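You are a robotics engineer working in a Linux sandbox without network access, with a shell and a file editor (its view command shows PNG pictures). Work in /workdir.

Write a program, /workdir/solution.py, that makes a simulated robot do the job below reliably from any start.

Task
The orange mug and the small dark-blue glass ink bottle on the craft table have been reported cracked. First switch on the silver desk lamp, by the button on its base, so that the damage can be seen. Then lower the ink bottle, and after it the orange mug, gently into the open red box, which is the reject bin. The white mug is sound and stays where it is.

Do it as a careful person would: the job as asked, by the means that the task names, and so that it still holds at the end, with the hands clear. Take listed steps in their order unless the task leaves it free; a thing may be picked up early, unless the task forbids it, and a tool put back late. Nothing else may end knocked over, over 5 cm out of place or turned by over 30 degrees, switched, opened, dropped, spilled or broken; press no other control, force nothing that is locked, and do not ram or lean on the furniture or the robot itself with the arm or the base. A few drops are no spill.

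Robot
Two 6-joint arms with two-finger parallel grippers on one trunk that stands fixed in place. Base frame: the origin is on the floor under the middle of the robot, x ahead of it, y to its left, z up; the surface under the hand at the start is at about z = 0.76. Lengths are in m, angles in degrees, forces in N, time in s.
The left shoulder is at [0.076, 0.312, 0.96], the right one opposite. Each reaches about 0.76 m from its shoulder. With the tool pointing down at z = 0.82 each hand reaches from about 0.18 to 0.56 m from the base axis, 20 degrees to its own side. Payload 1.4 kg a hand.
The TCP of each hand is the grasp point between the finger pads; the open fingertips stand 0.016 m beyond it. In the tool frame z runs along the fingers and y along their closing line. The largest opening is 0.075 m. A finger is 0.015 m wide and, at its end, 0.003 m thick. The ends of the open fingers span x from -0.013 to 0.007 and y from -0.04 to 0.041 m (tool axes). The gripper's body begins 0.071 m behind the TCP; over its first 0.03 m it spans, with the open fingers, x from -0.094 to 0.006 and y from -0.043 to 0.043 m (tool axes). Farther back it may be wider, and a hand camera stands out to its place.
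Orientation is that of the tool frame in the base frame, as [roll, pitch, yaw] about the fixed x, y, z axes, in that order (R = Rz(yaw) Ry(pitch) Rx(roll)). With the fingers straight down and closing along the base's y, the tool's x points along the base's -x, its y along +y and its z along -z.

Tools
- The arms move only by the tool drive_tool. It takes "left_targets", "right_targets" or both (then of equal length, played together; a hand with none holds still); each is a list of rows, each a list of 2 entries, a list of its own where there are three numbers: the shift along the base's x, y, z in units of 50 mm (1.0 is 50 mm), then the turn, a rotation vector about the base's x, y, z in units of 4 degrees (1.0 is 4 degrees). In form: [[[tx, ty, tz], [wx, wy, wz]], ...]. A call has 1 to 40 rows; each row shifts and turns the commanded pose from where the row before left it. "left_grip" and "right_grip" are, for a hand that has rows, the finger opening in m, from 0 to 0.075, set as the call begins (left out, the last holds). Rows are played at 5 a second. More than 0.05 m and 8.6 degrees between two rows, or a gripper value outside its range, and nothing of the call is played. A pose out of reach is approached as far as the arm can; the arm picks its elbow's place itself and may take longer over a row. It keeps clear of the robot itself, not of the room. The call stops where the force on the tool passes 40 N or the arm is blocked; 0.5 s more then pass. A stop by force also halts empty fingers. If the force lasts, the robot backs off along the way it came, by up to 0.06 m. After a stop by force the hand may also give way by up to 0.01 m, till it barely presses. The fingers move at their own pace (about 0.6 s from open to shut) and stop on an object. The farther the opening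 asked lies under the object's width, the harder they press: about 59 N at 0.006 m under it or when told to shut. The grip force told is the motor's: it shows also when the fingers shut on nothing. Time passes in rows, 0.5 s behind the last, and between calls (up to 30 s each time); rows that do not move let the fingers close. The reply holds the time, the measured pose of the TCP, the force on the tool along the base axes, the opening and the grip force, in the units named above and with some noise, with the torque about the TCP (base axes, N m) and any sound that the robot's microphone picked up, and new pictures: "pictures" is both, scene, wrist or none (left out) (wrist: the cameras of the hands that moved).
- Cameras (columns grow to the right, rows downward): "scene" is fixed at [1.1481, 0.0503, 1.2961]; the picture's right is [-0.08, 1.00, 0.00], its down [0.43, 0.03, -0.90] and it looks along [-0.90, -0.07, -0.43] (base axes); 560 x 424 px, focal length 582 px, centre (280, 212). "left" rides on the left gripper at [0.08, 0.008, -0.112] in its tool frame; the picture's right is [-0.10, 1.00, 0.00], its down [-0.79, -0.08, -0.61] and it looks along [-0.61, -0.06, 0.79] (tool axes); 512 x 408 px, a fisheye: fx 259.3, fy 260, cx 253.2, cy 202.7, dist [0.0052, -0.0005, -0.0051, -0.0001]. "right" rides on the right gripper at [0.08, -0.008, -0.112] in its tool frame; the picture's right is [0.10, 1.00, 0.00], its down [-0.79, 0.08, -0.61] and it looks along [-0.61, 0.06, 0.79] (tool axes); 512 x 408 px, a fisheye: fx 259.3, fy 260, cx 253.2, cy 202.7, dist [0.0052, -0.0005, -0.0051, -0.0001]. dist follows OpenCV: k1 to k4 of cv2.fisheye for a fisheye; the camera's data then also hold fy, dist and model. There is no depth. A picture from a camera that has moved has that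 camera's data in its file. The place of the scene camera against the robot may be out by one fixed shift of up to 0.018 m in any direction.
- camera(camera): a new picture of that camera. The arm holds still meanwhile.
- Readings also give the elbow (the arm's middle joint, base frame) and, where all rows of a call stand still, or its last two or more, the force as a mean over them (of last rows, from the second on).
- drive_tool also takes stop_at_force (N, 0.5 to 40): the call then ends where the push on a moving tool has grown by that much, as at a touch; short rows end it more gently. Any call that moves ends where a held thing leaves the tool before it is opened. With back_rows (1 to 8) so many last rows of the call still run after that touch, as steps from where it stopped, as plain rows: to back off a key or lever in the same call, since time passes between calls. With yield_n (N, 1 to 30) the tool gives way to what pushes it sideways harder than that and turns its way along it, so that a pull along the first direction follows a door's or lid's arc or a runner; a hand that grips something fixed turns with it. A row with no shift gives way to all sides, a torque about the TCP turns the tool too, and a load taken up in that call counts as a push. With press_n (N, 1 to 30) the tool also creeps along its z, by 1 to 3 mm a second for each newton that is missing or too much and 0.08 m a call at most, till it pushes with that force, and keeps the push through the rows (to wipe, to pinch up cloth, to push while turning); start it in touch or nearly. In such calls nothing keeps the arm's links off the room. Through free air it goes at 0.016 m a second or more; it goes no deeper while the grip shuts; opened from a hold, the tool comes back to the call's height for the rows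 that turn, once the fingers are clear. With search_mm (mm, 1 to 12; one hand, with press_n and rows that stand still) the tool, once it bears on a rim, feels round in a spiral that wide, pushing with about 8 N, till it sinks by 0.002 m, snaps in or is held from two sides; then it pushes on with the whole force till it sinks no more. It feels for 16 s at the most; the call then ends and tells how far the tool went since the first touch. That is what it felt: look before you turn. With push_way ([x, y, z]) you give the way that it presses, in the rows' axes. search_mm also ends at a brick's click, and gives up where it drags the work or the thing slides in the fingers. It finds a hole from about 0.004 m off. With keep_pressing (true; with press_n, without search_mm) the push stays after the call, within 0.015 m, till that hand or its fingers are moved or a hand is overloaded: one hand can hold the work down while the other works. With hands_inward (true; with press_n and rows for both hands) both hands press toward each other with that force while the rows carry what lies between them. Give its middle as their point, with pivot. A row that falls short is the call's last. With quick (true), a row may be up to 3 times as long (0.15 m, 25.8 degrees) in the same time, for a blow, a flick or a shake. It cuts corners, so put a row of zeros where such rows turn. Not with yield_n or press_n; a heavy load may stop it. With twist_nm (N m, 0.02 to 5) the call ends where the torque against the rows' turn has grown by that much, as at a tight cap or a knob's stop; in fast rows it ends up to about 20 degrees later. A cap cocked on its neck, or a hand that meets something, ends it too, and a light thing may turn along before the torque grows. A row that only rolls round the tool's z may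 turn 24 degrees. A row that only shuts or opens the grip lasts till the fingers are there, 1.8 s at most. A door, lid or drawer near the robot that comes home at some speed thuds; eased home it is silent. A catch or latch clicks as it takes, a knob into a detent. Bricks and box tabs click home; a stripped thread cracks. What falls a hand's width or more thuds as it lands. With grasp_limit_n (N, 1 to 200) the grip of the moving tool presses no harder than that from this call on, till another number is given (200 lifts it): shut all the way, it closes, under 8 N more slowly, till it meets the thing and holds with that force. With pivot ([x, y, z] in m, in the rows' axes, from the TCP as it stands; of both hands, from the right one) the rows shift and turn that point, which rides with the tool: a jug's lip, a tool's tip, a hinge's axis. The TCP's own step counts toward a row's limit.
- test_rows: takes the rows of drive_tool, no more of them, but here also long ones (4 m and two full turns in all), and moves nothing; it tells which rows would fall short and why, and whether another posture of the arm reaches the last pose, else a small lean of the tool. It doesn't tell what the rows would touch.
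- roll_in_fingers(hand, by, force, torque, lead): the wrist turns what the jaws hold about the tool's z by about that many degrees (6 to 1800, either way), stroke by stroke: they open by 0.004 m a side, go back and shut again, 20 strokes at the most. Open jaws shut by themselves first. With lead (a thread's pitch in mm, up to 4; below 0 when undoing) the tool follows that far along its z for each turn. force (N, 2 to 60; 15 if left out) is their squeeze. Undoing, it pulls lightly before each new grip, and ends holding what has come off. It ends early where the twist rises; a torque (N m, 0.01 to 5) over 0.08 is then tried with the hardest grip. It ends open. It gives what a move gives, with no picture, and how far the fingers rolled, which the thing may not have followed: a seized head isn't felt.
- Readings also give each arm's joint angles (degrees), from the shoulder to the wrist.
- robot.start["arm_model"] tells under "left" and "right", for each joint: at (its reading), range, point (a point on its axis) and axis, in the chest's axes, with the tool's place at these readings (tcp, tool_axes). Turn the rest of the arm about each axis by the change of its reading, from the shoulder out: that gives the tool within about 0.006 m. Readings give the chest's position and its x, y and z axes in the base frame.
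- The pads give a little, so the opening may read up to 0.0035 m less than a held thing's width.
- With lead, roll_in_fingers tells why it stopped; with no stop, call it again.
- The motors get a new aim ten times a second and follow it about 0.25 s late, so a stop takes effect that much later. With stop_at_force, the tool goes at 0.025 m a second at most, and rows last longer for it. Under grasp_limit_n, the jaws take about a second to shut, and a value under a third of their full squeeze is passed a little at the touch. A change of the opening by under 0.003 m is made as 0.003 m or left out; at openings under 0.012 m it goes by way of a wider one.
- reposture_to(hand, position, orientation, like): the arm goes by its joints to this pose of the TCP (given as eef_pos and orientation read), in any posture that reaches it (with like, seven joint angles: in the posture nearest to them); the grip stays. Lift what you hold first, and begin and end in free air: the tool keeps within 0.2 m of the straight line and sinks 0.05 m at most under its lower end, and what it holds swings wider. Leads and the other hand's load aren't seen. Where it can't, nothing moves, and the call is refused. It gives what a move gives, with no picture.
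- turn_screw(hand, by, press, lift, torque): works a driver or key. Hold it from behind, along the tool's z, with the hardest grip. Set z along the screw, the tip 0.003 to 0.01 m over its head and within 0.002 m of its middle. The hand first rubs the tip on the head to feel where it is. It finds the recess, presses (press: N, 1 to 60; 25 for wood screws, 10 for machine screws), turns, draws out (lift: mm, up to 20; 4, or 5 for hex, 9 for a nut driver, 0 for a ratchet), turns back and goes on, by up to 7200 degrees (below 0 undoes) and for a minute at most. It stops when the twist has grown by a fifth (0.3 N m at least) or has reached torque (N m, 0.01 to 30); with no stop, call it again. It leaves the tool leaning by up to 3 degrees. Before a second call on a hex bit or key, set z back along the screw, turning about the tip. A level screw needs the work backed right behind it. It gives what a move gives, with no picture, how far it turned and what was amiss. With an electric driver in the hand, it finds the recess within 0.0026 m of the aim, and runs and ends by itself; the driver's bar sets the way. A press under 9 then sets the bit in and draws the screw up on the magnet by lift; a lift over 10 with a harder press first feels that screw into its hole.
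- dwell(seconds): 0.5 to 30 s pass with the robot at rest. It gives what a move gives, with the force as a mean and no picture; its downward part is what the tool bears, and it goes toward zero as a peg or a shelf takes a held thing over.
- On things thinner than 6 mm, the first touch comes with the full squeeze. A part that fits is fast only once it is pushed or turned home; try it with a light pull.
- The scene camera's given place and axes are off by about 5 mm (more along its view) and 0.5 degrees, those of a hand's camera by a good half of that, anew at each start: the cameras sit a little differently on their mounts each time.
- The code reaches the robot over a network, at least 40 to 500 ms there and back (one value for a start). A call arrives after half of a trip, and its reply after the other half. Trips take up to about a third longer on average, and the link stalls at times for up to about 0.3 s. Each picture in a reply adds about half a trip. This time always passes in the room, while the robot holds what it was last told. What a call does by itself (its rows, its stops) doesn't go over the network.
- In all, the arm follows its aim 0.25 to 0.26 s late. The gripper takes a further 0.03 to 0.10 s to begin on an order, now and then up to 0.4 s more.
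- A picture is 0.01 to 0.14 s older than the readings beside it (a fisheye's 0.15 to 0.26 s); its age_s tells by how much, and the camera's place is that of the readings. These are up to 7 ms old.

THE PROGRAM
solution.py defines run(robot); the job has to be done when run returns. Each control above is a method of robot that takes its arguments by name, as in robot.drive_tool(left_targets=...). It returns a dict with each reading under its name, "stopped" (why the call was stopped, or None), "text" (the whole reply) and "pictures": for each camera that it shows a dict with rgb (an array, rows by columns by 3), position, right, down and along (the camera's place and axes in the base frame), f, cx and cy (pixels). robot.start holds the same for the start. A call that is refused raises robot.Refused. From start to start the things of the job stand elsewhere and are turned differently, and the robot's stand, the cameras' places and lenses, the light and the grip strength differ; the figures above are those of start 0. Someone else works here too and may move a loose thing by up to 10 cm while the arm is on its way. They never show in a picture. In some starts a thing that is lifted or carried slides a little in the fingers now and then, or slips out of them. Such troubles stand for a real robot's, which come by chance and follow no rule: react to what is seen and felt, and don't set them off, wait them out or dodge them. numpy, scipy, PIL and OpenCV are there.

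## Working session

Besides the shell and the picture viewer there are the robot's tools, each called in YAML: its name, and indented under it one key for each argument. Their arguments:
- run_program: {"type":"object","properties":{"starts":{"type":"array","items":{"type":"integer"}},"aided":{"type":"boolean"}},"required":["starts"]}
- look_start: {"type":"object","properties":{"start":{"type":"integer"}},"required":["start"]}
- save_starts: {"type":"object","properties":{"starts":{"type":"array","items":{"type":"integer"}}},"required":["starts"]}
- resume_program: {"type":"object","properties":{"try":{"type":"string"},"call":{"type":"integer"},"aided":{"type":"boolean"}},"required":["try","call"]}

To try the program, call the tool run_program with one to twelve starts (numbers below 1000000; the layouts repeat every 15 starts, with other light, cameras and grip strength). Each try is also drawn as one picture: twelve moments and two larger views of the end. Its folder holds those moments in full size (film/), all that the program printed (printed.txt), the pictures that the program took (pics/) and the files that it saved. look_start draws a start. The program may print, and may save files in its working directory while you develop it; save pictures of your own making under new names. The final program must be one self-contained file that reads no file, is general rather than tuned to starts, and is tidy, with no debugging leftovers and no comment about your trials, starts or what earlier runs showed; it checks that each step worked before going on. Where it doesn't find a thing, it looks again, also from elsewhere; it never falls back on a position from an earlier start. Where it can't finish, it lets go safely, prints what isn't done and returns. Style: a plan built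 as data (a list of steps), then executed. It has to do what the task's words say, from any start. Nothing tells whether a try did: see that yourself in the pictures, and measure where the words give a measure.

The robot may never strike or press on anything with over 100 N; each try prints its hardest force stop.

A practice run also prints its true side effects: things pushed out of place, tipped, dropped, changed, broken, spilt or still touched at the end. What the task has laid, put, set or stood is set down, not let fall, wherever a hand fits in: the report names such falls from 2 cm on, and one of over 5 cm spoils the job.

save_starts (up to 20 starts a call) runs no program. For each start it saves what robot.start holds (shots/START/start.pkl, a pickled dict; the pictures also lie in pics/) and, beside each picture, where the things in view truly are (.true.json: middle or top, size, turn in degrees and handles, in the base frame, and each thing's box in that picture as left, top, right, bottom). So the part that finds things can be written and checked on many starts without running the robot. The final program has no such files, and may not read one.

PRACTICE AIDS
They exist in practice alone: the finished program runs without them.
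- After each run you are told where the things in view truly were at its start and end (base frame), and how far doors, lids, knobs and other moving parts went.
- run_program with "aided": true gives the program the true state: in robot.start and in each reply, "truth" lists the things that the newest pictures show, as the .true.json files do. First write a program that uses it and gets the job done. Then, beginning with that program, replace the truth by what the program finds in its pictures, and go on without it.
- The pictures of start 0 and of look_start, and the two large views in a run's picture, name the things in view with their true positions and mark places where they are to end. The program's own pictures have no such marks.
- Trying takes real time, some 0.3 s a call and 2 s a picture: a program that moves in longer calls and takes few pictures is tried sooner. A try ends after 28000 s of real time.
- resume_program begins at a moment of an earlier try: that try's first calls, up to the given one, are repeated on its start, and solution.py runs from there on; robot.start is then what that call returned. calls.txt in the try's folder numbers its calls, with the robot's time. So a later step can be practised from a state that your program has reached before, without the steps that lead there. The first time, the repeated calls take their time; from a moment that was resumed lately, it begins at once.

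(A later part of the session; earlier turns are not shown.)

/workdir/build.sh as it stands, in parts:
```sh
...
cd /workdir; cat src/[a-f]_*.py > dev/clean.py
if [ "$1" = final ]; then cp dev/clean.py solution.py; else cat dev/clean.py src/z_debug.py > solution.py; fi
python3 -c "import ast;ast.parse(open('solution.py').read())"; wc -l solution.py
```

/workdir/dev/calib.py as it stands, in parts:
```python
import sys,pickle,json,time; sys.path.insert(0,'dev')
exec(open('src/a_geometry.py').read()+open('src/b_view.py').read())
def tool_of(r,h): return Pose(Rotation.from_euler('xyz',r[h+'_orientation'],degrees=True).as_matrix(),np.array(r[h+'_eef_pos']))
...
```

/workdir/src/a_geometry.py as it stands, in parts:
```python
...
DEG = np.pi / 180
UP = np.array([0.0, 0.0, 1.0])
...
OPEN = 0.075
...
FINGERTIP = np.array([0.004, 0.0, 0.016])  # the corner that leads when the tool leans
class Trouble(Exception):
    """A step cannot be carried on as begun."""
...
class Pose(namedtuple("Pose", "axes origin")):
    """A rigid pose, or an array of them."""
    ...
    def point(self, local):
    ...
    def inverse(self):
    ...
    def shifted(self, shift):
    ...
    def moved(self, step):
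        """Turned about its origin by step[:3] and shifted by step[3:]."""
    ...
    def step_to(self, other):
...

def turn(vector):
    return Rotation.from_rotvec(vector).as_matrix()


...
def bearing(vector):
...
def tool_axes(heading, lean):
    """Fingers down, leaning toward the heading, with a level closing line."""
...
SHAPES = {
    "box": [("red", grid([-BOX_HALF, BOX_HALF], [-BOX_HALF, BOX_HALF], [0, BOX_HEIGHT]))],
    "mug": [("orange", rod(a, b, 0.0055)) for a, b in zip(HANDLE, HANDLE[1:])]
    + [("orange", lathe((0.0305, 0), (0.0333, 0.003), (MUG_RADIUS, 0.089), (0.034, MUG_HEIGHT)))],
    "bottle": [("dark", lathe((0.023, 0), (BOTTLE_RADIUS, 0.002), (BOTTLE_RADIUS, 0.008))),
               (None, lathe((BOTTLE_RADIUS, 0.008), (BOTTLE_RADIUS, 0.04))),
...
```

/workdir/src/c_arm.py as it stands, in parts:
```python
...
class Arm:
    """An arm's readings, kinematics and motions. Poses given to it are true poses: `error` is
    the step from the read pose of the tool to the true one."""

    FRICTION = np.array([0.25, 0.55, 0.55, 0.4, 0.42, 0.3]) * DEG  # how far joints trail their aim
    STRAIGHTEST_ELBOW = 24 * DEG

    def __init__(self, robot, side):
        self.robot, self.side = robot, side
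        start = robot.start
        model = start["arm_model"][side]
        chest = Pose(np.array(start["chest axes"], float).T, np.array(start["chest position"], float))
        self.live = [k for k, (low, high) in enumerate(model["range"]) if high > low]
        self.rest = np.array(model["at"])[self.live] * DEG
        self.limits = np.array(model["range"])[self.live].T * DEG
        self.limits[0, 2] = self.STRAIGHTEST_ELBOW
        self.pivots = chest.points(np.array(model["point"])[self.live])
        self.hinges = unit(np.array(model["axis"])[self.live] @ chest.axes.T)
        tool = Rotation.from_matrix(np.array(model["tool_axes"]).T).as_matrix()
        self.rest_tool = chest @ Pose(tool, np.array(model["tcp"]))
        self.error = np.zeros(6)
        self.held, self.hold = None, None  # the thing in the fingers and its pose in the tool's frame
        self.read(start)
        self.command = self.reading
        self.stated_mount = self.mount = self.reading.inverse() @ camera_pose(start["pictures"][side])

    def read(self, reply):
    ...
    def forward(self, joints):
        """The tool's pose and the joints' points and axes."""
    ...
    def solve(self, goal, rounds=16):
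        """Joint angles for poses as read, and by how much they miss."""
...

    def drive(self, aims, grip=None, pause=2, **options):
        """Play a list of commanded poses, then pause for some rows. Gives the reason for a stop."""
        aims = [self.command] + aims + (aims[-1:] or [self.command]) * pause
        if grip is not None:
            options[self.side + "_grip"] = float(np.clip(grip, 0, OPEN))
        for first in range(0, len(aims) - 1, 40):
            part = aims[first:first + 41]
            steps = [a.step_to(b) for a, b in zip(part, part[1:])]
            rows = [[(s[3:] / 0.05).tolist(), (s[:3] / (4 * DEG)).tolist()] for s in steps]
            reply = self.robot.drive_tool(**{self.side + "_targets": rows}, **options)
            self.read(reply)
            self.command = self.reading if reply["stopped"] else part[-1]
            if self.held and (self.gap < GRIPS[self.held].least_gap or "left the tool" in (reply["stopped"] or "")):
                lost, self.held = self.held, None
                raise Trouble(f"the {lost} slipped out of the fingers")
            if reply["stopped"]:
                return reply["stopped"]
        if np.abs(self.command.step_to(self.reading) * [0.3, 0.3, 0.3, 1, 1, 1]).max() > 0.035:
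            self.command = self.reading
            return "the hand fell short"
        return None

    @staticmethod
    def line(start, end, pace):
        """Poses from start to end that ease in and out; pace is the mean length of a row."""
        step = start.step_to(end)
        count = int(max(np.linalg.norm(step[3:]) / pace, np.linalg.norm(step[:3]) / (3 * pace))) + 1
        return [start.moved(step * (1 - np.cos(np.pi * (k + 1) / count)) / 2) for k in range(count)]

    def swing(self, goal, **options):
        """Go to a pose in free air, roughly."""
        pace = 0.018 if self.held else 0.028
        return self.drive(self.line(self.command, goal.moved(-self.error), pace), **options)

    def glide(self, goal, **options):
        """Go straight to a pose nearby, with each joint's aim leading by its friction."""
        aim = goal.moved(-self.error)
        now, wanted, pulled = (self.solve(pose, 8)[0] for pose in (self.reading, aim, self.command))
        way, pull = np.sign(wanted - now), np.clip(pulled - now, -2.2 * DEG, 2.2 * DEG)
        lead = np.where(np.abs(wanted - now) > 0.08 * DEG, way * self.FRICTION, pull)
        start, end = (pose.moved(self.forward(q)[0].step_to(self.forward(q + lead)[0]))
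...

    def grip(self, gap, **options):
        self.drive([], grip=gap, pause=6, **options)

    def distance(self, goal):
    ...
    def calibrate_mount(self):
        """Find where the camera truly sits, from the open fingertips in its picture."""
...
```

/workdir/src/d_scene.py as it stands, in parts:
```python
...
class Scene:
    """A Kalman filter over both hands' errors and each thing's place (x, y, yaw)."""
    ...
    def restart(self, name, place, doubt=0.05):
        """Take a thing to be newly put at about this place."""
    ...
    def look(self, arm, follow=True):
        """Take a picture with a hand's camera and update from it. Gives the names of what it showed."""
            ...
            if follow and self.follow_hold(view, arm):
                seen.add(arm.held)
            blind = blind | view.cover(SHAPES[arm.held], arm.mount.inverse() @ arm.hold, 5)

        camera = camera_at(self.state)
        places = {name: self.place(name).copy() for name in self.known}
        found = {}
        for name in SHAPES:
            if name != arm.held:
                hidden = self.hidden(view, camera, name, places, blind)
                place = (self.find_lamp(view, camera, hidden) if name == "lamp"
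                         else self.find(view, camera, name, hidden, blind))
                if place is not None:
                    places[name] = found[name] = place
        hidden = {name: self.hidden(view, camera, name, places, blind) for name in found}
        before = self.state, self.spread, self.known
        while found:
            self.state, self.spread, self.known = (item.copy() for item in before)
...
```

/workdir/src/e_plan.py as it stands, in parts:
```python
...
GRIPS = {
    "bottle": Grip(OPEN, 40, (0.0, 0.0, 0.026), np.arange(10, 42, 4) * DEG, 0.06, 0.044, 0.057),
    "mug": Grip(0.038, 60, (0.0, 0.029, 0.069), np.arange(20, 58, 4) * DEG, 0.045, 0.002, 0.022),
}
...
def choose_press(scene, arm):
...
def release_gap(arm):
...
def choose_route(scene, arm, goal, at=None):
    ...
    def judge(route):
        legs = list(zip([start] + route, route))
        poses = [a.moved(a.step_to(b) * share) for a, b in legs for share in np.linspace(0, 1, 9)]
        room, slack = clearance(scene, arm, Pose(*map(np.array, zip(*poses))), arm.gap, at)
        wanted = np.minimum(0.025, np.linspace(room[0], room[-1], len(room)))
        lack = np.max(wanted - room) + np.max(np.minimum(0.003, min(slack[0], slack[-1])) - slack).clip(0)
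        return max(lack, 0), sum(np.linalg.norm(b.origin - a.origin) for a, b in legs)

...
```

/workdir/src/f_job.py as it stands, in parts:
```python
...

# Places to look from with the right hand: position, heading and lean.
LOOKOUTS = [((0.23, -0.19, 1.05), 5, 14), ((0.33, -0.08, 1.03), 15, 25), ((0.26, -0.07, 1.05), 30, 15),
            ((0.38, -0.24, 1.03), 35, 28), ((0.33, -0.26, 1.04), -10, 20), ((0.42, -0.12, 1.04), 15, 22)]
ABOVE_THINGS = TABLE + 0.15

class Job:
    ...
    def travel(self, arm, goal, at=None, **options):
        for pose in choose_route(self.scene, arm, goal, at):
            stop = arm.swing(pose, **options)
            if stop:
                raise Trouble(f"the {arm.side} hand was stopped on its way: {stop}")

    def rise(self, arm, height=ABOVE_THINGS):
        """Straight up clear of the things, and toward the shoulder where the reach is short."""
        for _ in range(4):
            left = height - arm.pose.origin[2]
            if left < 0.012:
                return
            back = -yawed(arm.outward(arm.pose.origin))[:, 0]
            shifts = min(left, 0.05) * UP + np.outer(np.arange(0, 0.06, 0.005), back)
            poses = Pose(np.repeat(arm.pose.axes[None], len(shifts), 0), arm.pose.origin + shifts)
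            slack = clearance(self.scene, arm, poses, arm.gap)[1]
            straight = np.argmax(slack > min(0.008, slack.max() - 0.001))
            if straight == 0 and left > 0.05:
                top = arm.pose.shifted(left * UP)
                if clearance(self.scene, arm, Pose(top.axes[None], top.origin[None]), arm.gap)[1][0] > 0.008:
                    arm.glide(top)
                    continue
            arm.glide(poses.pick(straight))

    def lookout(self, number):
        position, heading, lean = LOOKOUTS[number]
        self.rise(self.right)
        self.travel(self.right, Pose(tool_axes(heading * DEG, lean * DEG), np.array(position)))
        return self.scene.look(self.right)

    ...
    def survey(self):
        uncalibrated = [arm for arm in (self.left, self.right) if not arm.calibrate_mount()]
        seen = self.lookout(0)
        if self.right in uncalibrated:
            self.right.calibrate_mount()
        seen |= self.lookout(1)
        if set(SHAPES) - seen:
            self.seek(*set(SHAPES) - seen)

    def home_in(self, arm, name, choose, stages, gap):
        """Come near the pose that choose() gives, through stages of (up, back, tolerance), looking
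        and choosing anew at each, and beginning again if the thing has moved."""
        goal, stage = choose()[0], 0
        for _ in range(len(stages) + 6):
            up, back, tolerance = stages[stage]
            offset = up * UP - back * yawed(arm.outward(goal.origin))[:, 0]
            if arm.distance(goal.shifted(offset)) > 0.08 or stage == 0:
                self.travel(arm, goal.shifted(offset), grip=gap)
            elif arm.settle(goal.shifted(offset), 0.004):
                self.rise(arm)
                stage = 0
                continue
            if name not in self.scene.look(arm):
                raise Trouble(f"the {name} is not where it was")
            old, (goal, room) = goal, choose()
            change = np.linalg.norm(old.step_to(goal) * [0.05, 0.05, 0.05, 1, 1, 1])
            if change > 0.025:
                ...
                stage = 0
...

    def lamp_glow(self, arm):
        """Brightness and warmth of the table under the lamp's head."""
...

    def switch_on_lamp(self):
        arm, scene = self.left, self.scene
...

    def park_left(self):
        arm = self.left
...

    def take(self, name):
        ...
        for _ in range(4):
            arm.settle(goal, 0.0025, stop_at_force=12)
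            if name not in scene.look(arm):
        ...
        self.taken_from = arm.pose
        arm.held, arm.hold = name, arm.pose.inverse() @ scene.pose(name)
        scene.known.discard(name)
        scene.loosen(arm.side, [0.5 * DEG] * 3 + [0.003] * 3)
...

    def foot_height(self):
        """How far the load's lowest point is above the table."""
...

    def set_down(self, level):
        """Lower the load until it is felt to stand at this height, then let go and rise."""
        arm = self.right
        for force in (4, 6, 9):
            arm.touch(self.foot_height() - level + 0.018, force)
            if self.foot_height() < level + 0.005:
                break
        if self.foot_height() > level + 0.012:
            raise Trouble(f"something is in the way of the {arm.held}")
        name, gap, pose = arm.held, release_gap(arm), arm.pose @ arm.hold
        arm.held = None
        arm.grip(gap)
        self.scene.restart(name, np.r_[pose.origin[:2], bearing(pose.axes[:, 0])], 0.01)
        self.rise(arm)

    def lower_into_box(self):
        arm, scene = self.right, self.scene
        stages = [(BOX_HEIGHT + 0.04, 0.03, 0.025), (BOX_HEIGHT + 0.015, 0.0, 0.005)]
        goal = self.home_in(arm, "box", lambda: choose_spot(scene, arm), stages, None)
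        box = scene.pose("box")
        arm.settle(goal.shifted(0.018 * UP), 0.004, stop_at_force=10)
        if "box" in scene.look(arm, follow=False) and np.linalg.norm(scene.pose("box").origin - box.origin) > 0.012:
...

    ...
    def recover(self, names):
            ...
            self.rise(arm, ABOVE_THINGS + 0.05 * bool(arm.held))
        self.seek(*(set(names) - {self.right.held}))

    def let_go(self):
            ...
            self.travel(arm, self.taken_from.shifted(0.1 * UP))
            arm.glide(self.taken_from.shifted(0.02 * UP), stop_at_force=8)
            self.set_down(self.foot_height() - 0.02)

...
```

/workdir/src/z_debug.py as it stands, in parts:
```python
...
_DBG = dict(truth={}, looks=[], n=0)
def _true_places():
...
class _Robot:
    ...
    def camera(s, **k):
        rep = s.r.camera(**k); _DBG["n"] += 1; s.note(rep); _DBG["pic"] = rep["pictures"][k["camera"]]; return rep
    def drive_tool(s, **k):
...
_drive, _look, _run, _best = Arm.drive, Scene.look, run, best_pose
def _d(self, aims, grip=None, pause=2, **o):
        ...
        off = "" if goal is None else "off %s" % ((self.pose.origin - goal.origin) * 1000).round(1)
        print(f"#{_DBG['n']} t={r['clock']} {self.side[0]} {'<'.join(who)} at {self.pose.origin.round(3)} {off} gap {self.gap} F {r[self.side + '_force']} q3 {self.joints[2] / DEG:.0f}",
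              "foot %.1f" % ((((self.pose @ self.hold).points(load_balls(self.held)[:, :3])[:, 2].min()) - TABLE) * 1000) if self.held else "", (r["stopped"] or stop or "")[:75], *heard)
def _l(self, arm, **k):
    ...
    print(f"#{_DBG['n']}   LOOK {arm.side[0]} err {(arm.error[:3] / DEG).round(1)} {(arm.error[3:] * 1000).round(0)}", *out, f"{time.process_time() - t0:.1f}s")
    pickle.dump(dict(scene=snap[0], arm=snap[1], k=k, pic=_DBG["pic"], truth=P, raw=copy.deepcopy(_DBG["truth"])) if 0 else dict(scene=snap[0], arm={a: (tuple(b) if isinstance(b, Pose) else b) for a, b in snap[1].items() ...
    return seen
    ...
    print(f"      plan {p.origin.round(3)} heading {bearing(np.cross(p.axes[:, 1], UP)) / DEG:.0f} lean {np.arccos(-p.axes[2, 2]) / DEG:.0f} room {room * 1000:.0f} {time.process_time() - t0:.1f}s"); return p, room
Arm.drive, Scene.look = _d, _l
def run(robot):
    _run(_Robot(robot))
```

```bash
cd /workdir && python3 - <<'EOF'
s=open('src/c_arm.py').read()
a=s.index("    def drive(self"); b=s.index("    def grip(self")
new='''    def drive(self, aims, grip=None, pause=2, **options):
        """Play a list of commanded poses, then pause for some rows. Gives the reason for a stop."""
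        aims = [self.command] + aims + (aims[-1:] or [self.command]) * pause
        if grip is not None:
            options[self.side + "_grip"] = float(np.clip(grip, 0, OPEN))
        for first in range(0, len(aims) - 1, 40):
            part = aims[first:first + 41]
            steps = [a.step_to(b) for a, b in zip(part, part[1:])]
            rows = [[(s[3:] / 0.05).tolist(), (s[:3] / (4 * DEG)).tolist()] for s in steps]
            reply = self.robot.drive_tool(**{self.side + "_targets": rows}, **options)
            self.read(reply)
            self.sounds += [line for line in reply["text"].splitlines() if line.startswith("heard")]
            stop = reply["stopped"] or ("out of reach" if "hand out of reach" in reply["text"] else None)
            self.command = self.reading if stop else part[-1]
            if self.held and (self.gap < GRIPS[self.held].least_gap or "left the tool" in (stop or "")):
                lost = self.held
                self.unload()
                raise Trouble(f"the {lost} slipped out of the fingers")
            if stop:
                return stop
        return None

    @staticmethod
    def line(start, end, pace):
        """Poses from start to end that ease in and out; pace is the mean length of a row."""
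        step = start.step_to(end)
        count = int(extent(step) / pace) + 1
        return [start.moved(step * (1 - np.cos(np.pi * (k + 1) / count)) / 2) for k in range(count)]

    def led(self, pose, joints, lead):
        """The aim that lies beyond a pose by these joint angles."""
        return pose.moved(self.forward(joints)[0].step_to(self.forward(joints + lead)[0]))

    def move(self, goal, pace=0.01, **options):
        """Go straight to a pose, with each joint's aim leading by its friction and its sag."""
        aim = goal.moved(-self.error)
        step = self.reading.step_to(aim)
        step *= min(1, 0.03 / (extent(step) + 1e-9))
        marks = [self.reading, self.reading.moved(step), aim.moved(-step), aim, self.command]
        now, early, late, wanted, pulled = self.solve(stack(marks))[0]
        ways = [np.sign(change) * (np.abs(change) > 0.1 * DEG) for change in (early - now, wanted - late)]
        slack = np.clip(pulled - now - self.sag, -self.FRICTION, self.FRICTION)
        first, last = (self.sag + np.where(way, way * self.FRICTION, slack) for way in ways)
        start, end = self.led(self.reading, now, first), self.led(aim, wanted, last)
        stop = self.drive(self.line(self.command, start, 0.015) + self.line(start, end, pace), **options)
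        if not stop:
            short = wanted - self.solve(self.reading)[0]
            self.sag = self.sag + np.where(ways[1], self.sag_gain * np.clip(short, -3 * DEG, 3 * DEG), 0)
            self.sag_gain = max(0.25, self.sag_gain * 0.65)
        return stop

    def settle(self, goal, within, **options):
        """Move to a pose and take out what is left over, unless something is in the way."""
        for _ in range(3):
            stop = self.move(goal, **options)
            if stop or not within < self.distance(goal) < 0.02:
                return stop
        return None

    def push(self, point, force):
        """Bear straight down with a point of the tool, by bending each joint's spring for its
        share of the force. Gives how far the point sank."""
        joints = self.solve(self.reading)[0]
        tool, pivots, hinges = self.forward(joints)
        torques = np.cross(hinges, tool.point(point) - pivots) @ -UP * force
        lead = self.sag + torques / self.STIFFNESS + np.tanh(torques / 0.1) * self.FRICTION
        height = self.reading.point(point)[2]
        self.drive(self.line(self.command, self.led(self.reading, joints, lead), 0.008))
        return height - self.reading.point(point)[2]

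    def load(self, name, hold):
        self.held, self.hold, self.bare_sag, self.sag_gain = name, hold, self.sag, 0.9

    def unload(self):
        self.held, self.sag = None, self.bare_sag

'''
s=s[:a]+new+s[b:]
s=s.replace('''    STRAIGHTEST_ELBOW''','''    STIFFNESS = np.array([80, 80, 80, 10, 10, 10])  # N m to the radian
    STRAIGHTEST_ELBOW''',1)
s=s.replace('''        self.read(start)
''','''        self.sag = self.bare_sag = np.zeros(6)  # how far joints rest from their aim, friction apart
        self.sag_gain = 0.5
        self.sounds = []
        self.read(start)
''')
open('src/c_arm.py','w').write(s)

s=open('src/a_geometry.py').read()
s=s.replace('''def turn(vector):''','''def stack(poses):
    return Pose(*map(np.array, zip(*poses)))


def extent(step):
    """The length of a step, with its turn counted a third of a metre out."""
    return max(np.linalg.norm(step[3:]), np.linalg.norm(step[:3]) / 3)


def turn(vector):''')
open('src/a_geometry.py','w').write(s)
s=open('src/e_plan.py').read()
s=s.replace("Pose(*map(np.array, zip(*poses)))","stack(poses)")
open('src/e_plan.py','w').write(s)

s=open('src/d_scene.py').read()
s=s.replace('''            if name != arm.held:
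                hidden''','''            if name != arm.held and (name != "lamp" or arm.side == "left"):
                hidden''')
open('src/d_scene.py','w').write(s)

s=open('src/f_job.py').read()
s=s.replace('''# Places to look from with the right hand: position, heading and lean.
LOOKOUTS = [((0.23, -0.19, 1.05), 5, 14), ((0.33, -0.08, 1.03), 15, 25), ((0.26, -0.07, 1.05), 30, 15),
            ((0.38, -0.24, 1.03), 35, 28), ((0.33, -0.26, 1.04), -10, 20), ((0.42, -0.12, 1.04), 15, 22)]
''','''# Places to look from: position, heading and lean.
LOOKOUTS = {
    "left": [((0.27, 0.25, 0.97), -15, 36), ((0.26, 0.33, 0.97), -30, 36), ((0.27, 0.19, 1.0), 0, 32)],
    "right": [((0.23, -0.19, 1.05), 5, 14), ((0.33, -0.08, 1.03), 15, 25), ((0.26, -0.07, 1.05), 30, 15),
              ((0.38, -0.24, 1.03), 35, 28), ((0.33, -0.26, 1.04), -10, 20), ((0.42, -0.12, 1.04), 15, 22)],
}
''')
s=s.replace("stop = arm.swing(pose, **options)","stop = arm.move(pose, 0.018 if arm.held else 0.028, **options)")
s=s.replace("arm.glide(","arm.move(")
a=s.index("    def lookout("); b=s.index("    def home_in(")
s=s[:a]+'''    def lookout(self, arm, number):
        position, heading, lean = LOOKOUTS[arm.side][number]
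        self.rise(arm)
        self.travel(arm, Pose(tool_axes(heading * DEG, lean * DEG), np.array(position)))
        return self.scene.look(arm)

    def seek(self, names):
        """Look from one place after another until these things have been seen."""
        for arm, missing in ((self.right, set(names) - {"lamp"}), (self.left, set(names) & {"lamp"})):
            for number in range(len(LOOKOUTS[arm.side])):
                if missing:
                    missing -= self.lookout(arm, number)
            if missing:
                raise Trouble("cannot find the " + " or the ".join(sorted(missing)))

    def survey(self):
        uncalibrated = [arm for arm in (self.left, self.right) if not arm.calibrate_mount()]
        seen = set()
        for arm, number in ((self.right, 0), (self.right, 1), (self.left, 0)):
            seen |= self.lookout(arm, number)
            if arm in uncalibrated and arm.calibrate_mount():
                uncalibrated.remove(arm)
        self.seek(set(SHAPES) - seen)

'''+s[b:]
s=s.replace('''        goal, stage = choose()[0], 0
        for _ in range(len(stages) + 6):
''','''        (goal, room), stage = choose(), 0
        for _ in range(len(stages) + 6):
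            if room < -0.02:
                raise Trouble(f"the hand cannot get at the {name}")
''')
a=s.index("    def switch_on_lamp("); b=s.index("    def park_left(")
s=s[:a]+'''    def press(self, goal, hardest):
        """Set the fingertip on the button and push harder until it clicks; true if it did."""
        arm = self.left
        arm.sounds.clear()
        arm.settle(goal.shifted(0.008 * UP), 0.003)
        sag = arm.sag
        arm.move(goal, 0.004)
        arm.sag = sag
        for force in (2, 2, 4, 8, 13, 19, 26, 34):
            if arm.sounds or force > hardest:
                break
            arm.push(FINGERTIP, force)
            print("      tip", ((arm.pose.point(FINGERTIP) - goal.point(FINGERTIP)) * 1000).round(1))
            if np.linalg.norm((arm.pose.point(FINGERTIP) - goal.point(FINGERTIP))[:2]) > 0.012:
                break
        arm.push(FINGERTIP, 0)
        return any("click" in sound for sound in arm.sounds)

    def switch_on_lamp(self):
        arm, scene = self.left, self.scene
        self.rise(arm)
        for hardest in (13, 19, 26, 34, 34, 34):
            goal = self.home_in(arm, "lamp", lambda: choose_press(scene, arm),
                                [(0.12, 0.1, 0.025), (0.06, 0.02, 0.01), (0.025, 0.0, 0.003)], 0.0)
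            over = arm.pose
            dim = self.lamp_glow(arm)
            clicked = self.press(goal, hardest)
            arm.move(over)
            lit = self.lamp_glow(arm)
            print("glow", dim, lit, clicked)
            if lit > min(1.15 * dim, (dim + 255) / 2):
                self.park_left()
                return
        raise Trouble("the lamp stays dark")

'''+s[b:]
s=s.replace("arm.settle(goal, 0.0025, stop_at_force=12)","arm.settle(goal, 0.004)")
s=s.replace("        arm.held, arm.hold = name, arm.pose.inverse() @ scene.pose(name)\n","        arm.load(name, arm.pose.inverse() @ scene.pose(name))\n")
a=s.index("    def set_down("); b=s.index("    def lower_into_box(")
s=s[:a]+'''    def set_down(self, level):
        """Lower the load until it is felt to stand at this height, then let go and rise."""
        arm = self.right
        arm.move(arm.pose.shifted((level - self.foot_height()) * UP), 0.004)
        laden, arm.sag = arm.sag, arm.bare_sag
        for _ in range(4):
            if arm.push(arm.hold.origin, 2.5) < 0.003:
                break
        if self.foot_height() > level + 0.012:
            arm.sag = laden
            raise Trouble(f"something is in the way of the {arm.held}")
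        arm.push(arm.hold.origin, 0)
        name, gap, pose = arm.held, release_gap(arm), arm.pose @ arm.hold
        arm.unload()
        arm.grip(gap)
        self.scene.restart(name, np.r_[pose.origin[:2], bearing(pose.axes[:, 0])], 0.01)
        self.rise(arm)

'''+s[b:]
s=s.replace("arm.settle(goal.shifted(0.018 * UP), 0.004, stop_at_force=10)","arm.settle(goal.shifted(0.018 * UP), 0.005)")
s=s.replace("        self.lookout(0)\n\n    def recover","        self.lookout(self.right, 0)\n\n    def recover")
s=s.replace("self.seek(*(set(names) - {self.right.held}))","self.seek(set(names) - {self.right.held})")
s=s.replace(", stop_at_force=8)",")")
open('src/f_job.py','w').write(s)

s=open('src/z_debug.py').read()
s=s.replace('''rep = s.r.camera(**k); _DBG["n"] += 1;''','''rep = s.r.camera(**k); _DBG["n"] += 1; _DBG["cam"] = _DBG.get("cam", 0) + 1;''')
s=s.replace('''pic={a: b for a, b in _DBG["pic"].items() if a != "rgb"}, truth=P)''','''pic={a: b for a, b in _DBG["pic"].items() if a != "rgb"}, truth=P, cam=_DBG["cam"])''')
s=s.replace('''Arm.drive, Scene.look = _d, _l''','''_grip = Arm.grip
def _g(self, gap, **o):
    def note(tag):
        _DBG["robot"].camera(camera="scene"); P = _true_places()
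        print("      TRUE", tag, *[f"{n} {(p[[0, 1, 3]] * 1000).round(0)} tilt {p[4]}" for n, p in P.items() if n != "lamp"])
    if _DBG["truth"] and gap > 0: note("before release")
    _grip(self, gap, **o)
    if _DBG["truth"] and gap > 0: note("after")
Arm.drive, Scene.look, Arm.grip = _d, _l, _g''')
s=s.replace("    _run(_Robot(robot))","    _DBG['robot'] = _Robot(robot); _run(_DBG['robot'])")
s=s.replace('''F {r[self.side + '_force']} q3 {self.joints[2] / DEG:.0f}"''','''F {r[self.side + '_force']} q3 {self.joints[2] / DEG:.0f} sag {(self.sag[1:4] / DEG).round(1)}"''')
open('src/z_debug.py','w').write(s)
EOF
./build.sh; grep -n "glide\|swing\|touch(" src/*.py
```

```text
1246 solution.py
src/c_arm.py:54:            swing = turn(np.multiply.outer(joints[..., k] - self.rest[k], hinge))
src/c_arm.py:55:            chain = chain @ Pose(swing, pivot - swing @ pivot)
```

run_program:
  starts: [0,3]
  aided: true

```text
start 0: the program ran to its end; ended at 40 s after 27 calls; force stops 0; side effects: none; picture: runs/010_start0/film.png
truly, at the start (base frame, m): desk lamp switch middle [0.453, 0.227, 0.782], slid to -0.0 (shut 0.0, open 0.002); blue ink bottle middle [0.42, 0.06, 0.794], turned -90.0 degrees; open gift box middle [0.466, -0.138, 0.8], turned 173.0 degrees; gift mug middle [0.523, 0.052, 0.805], turned -167.0 degrees; transfer mug middle [0.499, -0.34, 0.805], turned 0.0 degrees; roll of washi tape middle [0.65, -0.28, 0.767], turned -90.0 degrees; roll of washi tape middle [0.65, -0.18, 0.767], turned -90.0 degrees; roll of washi tape middle [0.68, -0.23, 0.767], turned -90.0 degrees; memo pad middle [0.69, -0.4, 0.764], turned -91.0 degrees; lid middle [0.42, 0.06, 0.823], turned -90.0 degrees; desk lamp middle [0.5, 0.299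, 0.988], turned -180.0 degrees; marker pen middle [0.64, -0.04, 0.769], turned -82.0 degrees; memo pad middle [0.7, -0.51, 0.764], turned -94.0 degrees
truly, at the end (base frame, m): desk lamp switch middle [0.453, 0.227, 0.782], slid to -0.0 (shut 0.0, open 0.002); blue ink bottle middle [0.42, 0.06, 0.794], turned -90.0 degrees; open gift box middle [0.466, -0.138, 0.8], turned 173.0 degrees; gift mug middle [0.523, 0.052, 0.805], turned -167.0 degrees; desk lamp middle [0.5, 0.299, 0.988], turned -180.0 degrees; lid middle [0.42, 0.06, 0.823], turned -90.0 degrees; invitation box middle [0.685, 0.25, 0.766], turned -93.0 degrees; glue stick middle [0.66, 0.08, 0.808], turned -90.0 degrees; transfer mug middle [0.499, -0.34, 0.805], turned 0.0 degrees; marker pen middle [0.64, -0.04, 0.769], turned -82.0 degrees; invitation box middle [0.7, 0.42, 0.766], turned -91.0 degrees; roll of washi tape middle [0.65, -0.18, 0.767], turned -90.0 degrees; pencil middle [0.685, -0.04, 0.764], turned -95.0 degrees
truly, parts that move: desk lamp switch slides from 0 (shut) to 2 (open) mm: -0 at the start, -0 to -0 on the way, -0 at the end
0.27  0.25  0.971] off [-0.4 -0.1  0.7] gap 0.0 F [1.3, 0.5, -1.3] q3 136 sag [ 0.  -0.   0.2]  
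#13   LOOK l err [-1.6 -1.9 -1.9] [ 0. -2.  3.] bottle(7,-4,0) box(7,-6,0) lamp(5,-2,-0) mug(6,-4,126) 0.3s
      plan [0.453 0.23  0.8  ] heading -41 lean 40 room 21 0.0s
#14 t=21.4 l move<travel<home_in at [0.354 0.248 0.92 ] off [-0.8  0.7  0.4] gap 0.0 F [-2.4, -1.5, 0.3] q3 134 sag [ 0.1 -0.   0.2]  
#15   LOOK l err [-1.7 -2.2 -1.8] [ 3. -1.  4.] bottle(7,-4,0) box(7,-6,0) mug(6,-4,126) 0.3s
Trouble (switch on the desk lamp): the lamp is not where it was
#16 t=24.4 l move<travel<lookout at [0.269 0.25  0.972] off [-1.4 -0.2  1.8] gap 0.0 F [0.4, 1.6, -2.9] q3 136 sag [ 0.1 -0.   0. ]  
#17   LOOK l err [-1.6 -1.9 -2. ] [ 1. -2.  3.] bottle(7,-5,-0) box(6,-6,0) lamp(6,-2,-0) mug(6,-5,126) 0.2s
      plan [0.454 0.23  0.8  ] heading -41 lean 40 room 21 0.0s
#18 t=27.3 l move<travel<home_in at [0.356 0.249 0.918] off [ 0.8  1.2 -1.5] gap 0.0 F [-1.9, -0.7, -0.9] q3 134 sag [ 0.2  0.  -0. ]  
#19   LOOK l err [-1.6 -2.1 -2. ] [ 3. -1.  5.] bottle(7,-5,-0) box(6,-7,0) mug(6,-5,126) 0.2s
Trouble (switch on the desk lamp): the lamp is not where it was
#20 t=30.3 l move<travel<lookout at [0.27  0.251 0.972] off [-0.4  0.5  2.1] gap 0.0 F [0.1, 1.1, -2.5] q3 136 sag [ 0.1  0.  -0. ]  
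#21   LOOK l err [-1.6 -1.9 -2.2] [ 1. -2.  3.] bottle(7,-5,-0) box(6,-7,0) lamp(6,-3,-0) mug(6,-6,125) 0.2s
      plan [0.454 0.23  0.8  ] heading -41 lean 40 room 22 0.0s
#22 t=33.3 l move<travel<home_in at [0.355 0.247 0.918] off [-0.4  0.1 -2.2] gap 0.0 F [-3.6, -1.7, -0.8] q3 134 sag [ 0.1  0.1 -0.2]  
#23   LOOK l err [-1.6 -2.2 -2.1] [ 3. -2.  5.] bottle(7,-5,-0) box(6,-7,0) mug(6,-6,125) 0.2s
Trouble (switch on the desk lamp): the lamp is not where it was
#24 t=36.2 l move<travel<lookout at [0.27  0.249 0.972] off [-0.1 -0.8  1.5] gap 0.0 F [1.3, 2.1, -1.6] q3 136 sag [ 0.1  0.1 -0.1]  
#25   LOOK l err [-1.6 -1.9 -2.3] [ 1. -2.  4.] bottle(7,-5,0) box(6,-7,0) lamp(6,-3,-1) mug(6,-6,125) 0.2s
      plan [0.454 0.229 0.8  ] heading -41 lean 40 room 22 0.0s
#26 t=39.3 l move<travel<home_in at [0.356 0.248 0.918] off [-0.2  0.9 -1.7] gap 0.0 F [-3.2, -2.0, -0.2] q3 134 sag [ 0.2  0.  -0. ]  
#27   LOOK l err [-1.6 -2.1 -2.2] [ 4. -1.  5.] bottle(7,-5,0) box(6,-7,0) mug(6,-6,125) 0.2s
Trouble (switch on the desk lamp): the lamp is not where it was
Not done: switch on the desk lamp; lower the ink bottle into the red box; lower the orange mug into the red box; take the hands clear

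start 3: the program ran to its end; ended at 188 s after 120 calls; force stops 3, the hardest at 46 N; side effects: none; picture: runs/010_start3/film.png
truly, at the start (base frame, m): desk lamp switch middle [0.403, 0.227, 0.782], slid to -0.0 (shut 0.0, open 0.002); blue ink bottle middle [0.37, 0.06, 0.794], turned -90.0 degrees; open gift box middle [0.354, -0.178, 0.8], turned -7.0 degrees; gift mug middle [0.488, 0.023, 0.805], turned 89.0 degrees; lid middle [0.37, 0.06, 0.823], turned -90.0 degrees; desk lamp middle [0.45, 0.299, 0.988], turned -180.0 degrees; transfer mug middle [0.449, -0.34, 0.805], turned 0.0 degrees; marker pen middle [0.59, -0.04, 0.769], turned -82.0 degrees; roll of washi tape middle [0.6, -0.18, 0.767], turned -90.0 degrees
truly, at the end (base frame, m): desk lamp switch middle [0.403, 0.227, 0.782], slid to -0.0 (shut 0.0, open 0.002); blue ink bottle middle [0.274, -0.183, 0.798], turned -152.0 degrees; open gift box middle [0.331, -0.178, 0.8], turned -8.0 degrees; gift mug middle [0.338, -0.183, 0.809], turned 70.0 degrees; lid middle [0.274, -0.183, 0.827], turned -152.0 degrees; desk lamp middle [0.45, 0.299, 0.988], turned -180.0 degrees; transfer mug middle [0.449, -0.34, 0.805], turned 0.0 degrees; invitation box middle [0.65, 0.42, 0.766], turned -91.0 degrees
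truly, parts that move: desk lamp switch slides from 0 (shut) to 2 (open) mm: -0 at the start, -0 to 1.5 on the way, -0 at the end
g 24 lean 27 room 18 0.4s
#104 t=164.4 r move<settle<home_in at [ 0.314 -0.173  0.928] off [-1.2 -1.  -4.8] gap 0.0065 F [-2.3, -0.6, -3.6] q3 130 sag [-0.7 -1.4  0.1] foot 93.8 
#105 t=165.8 r move<settle<home_in at [ 0.315 -0.175  0.929] off [-0.3 -3.  -3.3] gap 0.0065 F [0.3, 0.4, -4.9] q3 130 sag [-0.8 -1.5  0.1] foot 95.5 
#106 t=167.2 r move<settle<home_in at [ 0.314 -0.171  0.93 ] off [-1.6  0.3 -2.5] gap 0.0065 F [0.0, -0.7, -5.3] q3 130 sag [-0.9 -1.6  0.1] foot 95.9 
#107   LOOK r err [-5.2 -0.6  3. ] [ 7. -6. -2.] box(6,3,1) HELD mug [2. 3. 3.] tilt 1/1.0 in tool [ 32. -35.  64.] 0.2s
      plan [ 0.315 -0.172  0.838] heading 24 lean 28 room 18 0.4s
#108 t=169.9 r move<settle<lower_into_box at [ 0.32  -0.172  0.912] off [ 5.4  0.1 56.5] gap 0.0067 F [-2.6, -0.6, 4.4] q3 135 sag [-1.  -1.6  0.1] foot 77.5 stopped in row 9 (right hand): the force on the tool passed its limit at 46
#109   LOOK r err [-5.2 -0.5  2.9] [ 7. -5. -2.] box(6,3,1) 0.1s
#110 t=175.2 r move<set_down<lower_into_box at [ 0.322 -0.17   0.842] off [2.5 1.3 3. ] gap 0.0067 F [-3.4, -1.6, 7.0] q3 146 sag [-1.  -1.6  0.1] foot 7.1 
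#111 t=177.2 r push<set_down<lower_into_box at [ 0.322 -0.17   0.84 ]  gap 0.0067 F [-5.1, -1.8, 13.1] q3 146 sag [-0.   0.   0.1] foot 6.0 
#112 t=178.8 r push<set_down<lower_into_box at [ 0.322 -0.169  0.841]  gap 0.0067 F [-4.6, -2.3, 8.8] q3 146 sag [-0.   0.   0.1] foot 6.3 
      TRUE before release box [ 331. -178.  760.] tilt 0.0 mug [ 332. -200.  764.] tilt 1.0 bottle [ 274. -183.  764.] tilt 0.0
#114 t=180.8 r grip<_g<set_down at [ 0.324 -0.169  0.837]  gap 0.0227 F [0.1, -0.5, 2.6] q3 146 sag [-0.   0.   0.1]  
      TRUE after box [ 331. -178.  760.] tilt 0.0 mug [ 331. -201.  764.] tilt 0.0 bottle [ 274. -183.  764.] tilt 0.0
#116 t=183.8 r move<rise<set_down at [ 0.325 -0.168  0.903] off [ 1.   0.6 -6.6] gap 0.0227 F [0.2, -1.0, -2.7] q3 135 sag [-0.   0.   0.1]  
#117 t=185.7 r move<travel<inspect_box at [ 0.321 -0.191  0.975] off [-1.6 -0.3 -4.8] gap 0.0748 F [-3.7, 0.2, -1.9] q3 106 sag [-0.3 -0.1  0.4]  
#118   LOOK r err [-5.  -0.6  2.9] [ 6. -5.  2.] box(7,0,-0) mug(9,-0,2) TRULYMOVED box [-23.   0.] -1deg TRULYMOVED bottle [-50.  -2.] -13deg 0.3s
Done: lower the orange mug into the red box
#119 t=188.3 r move<travel<lookout at [ 0.228 -0.193  1.048] off [-1.9 -2.6 -2. ] gap 0.0748 F [1.3, -0.8, -2.0] q3 104 sag [-0.3 -0.4  0.6]  
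#120   LOOK r err [-5.  -1.   2.1] [ 7. -8.  2.] box(7,1,-1) mug(9,0,2) 0.2s
Done: take the hands clear
```

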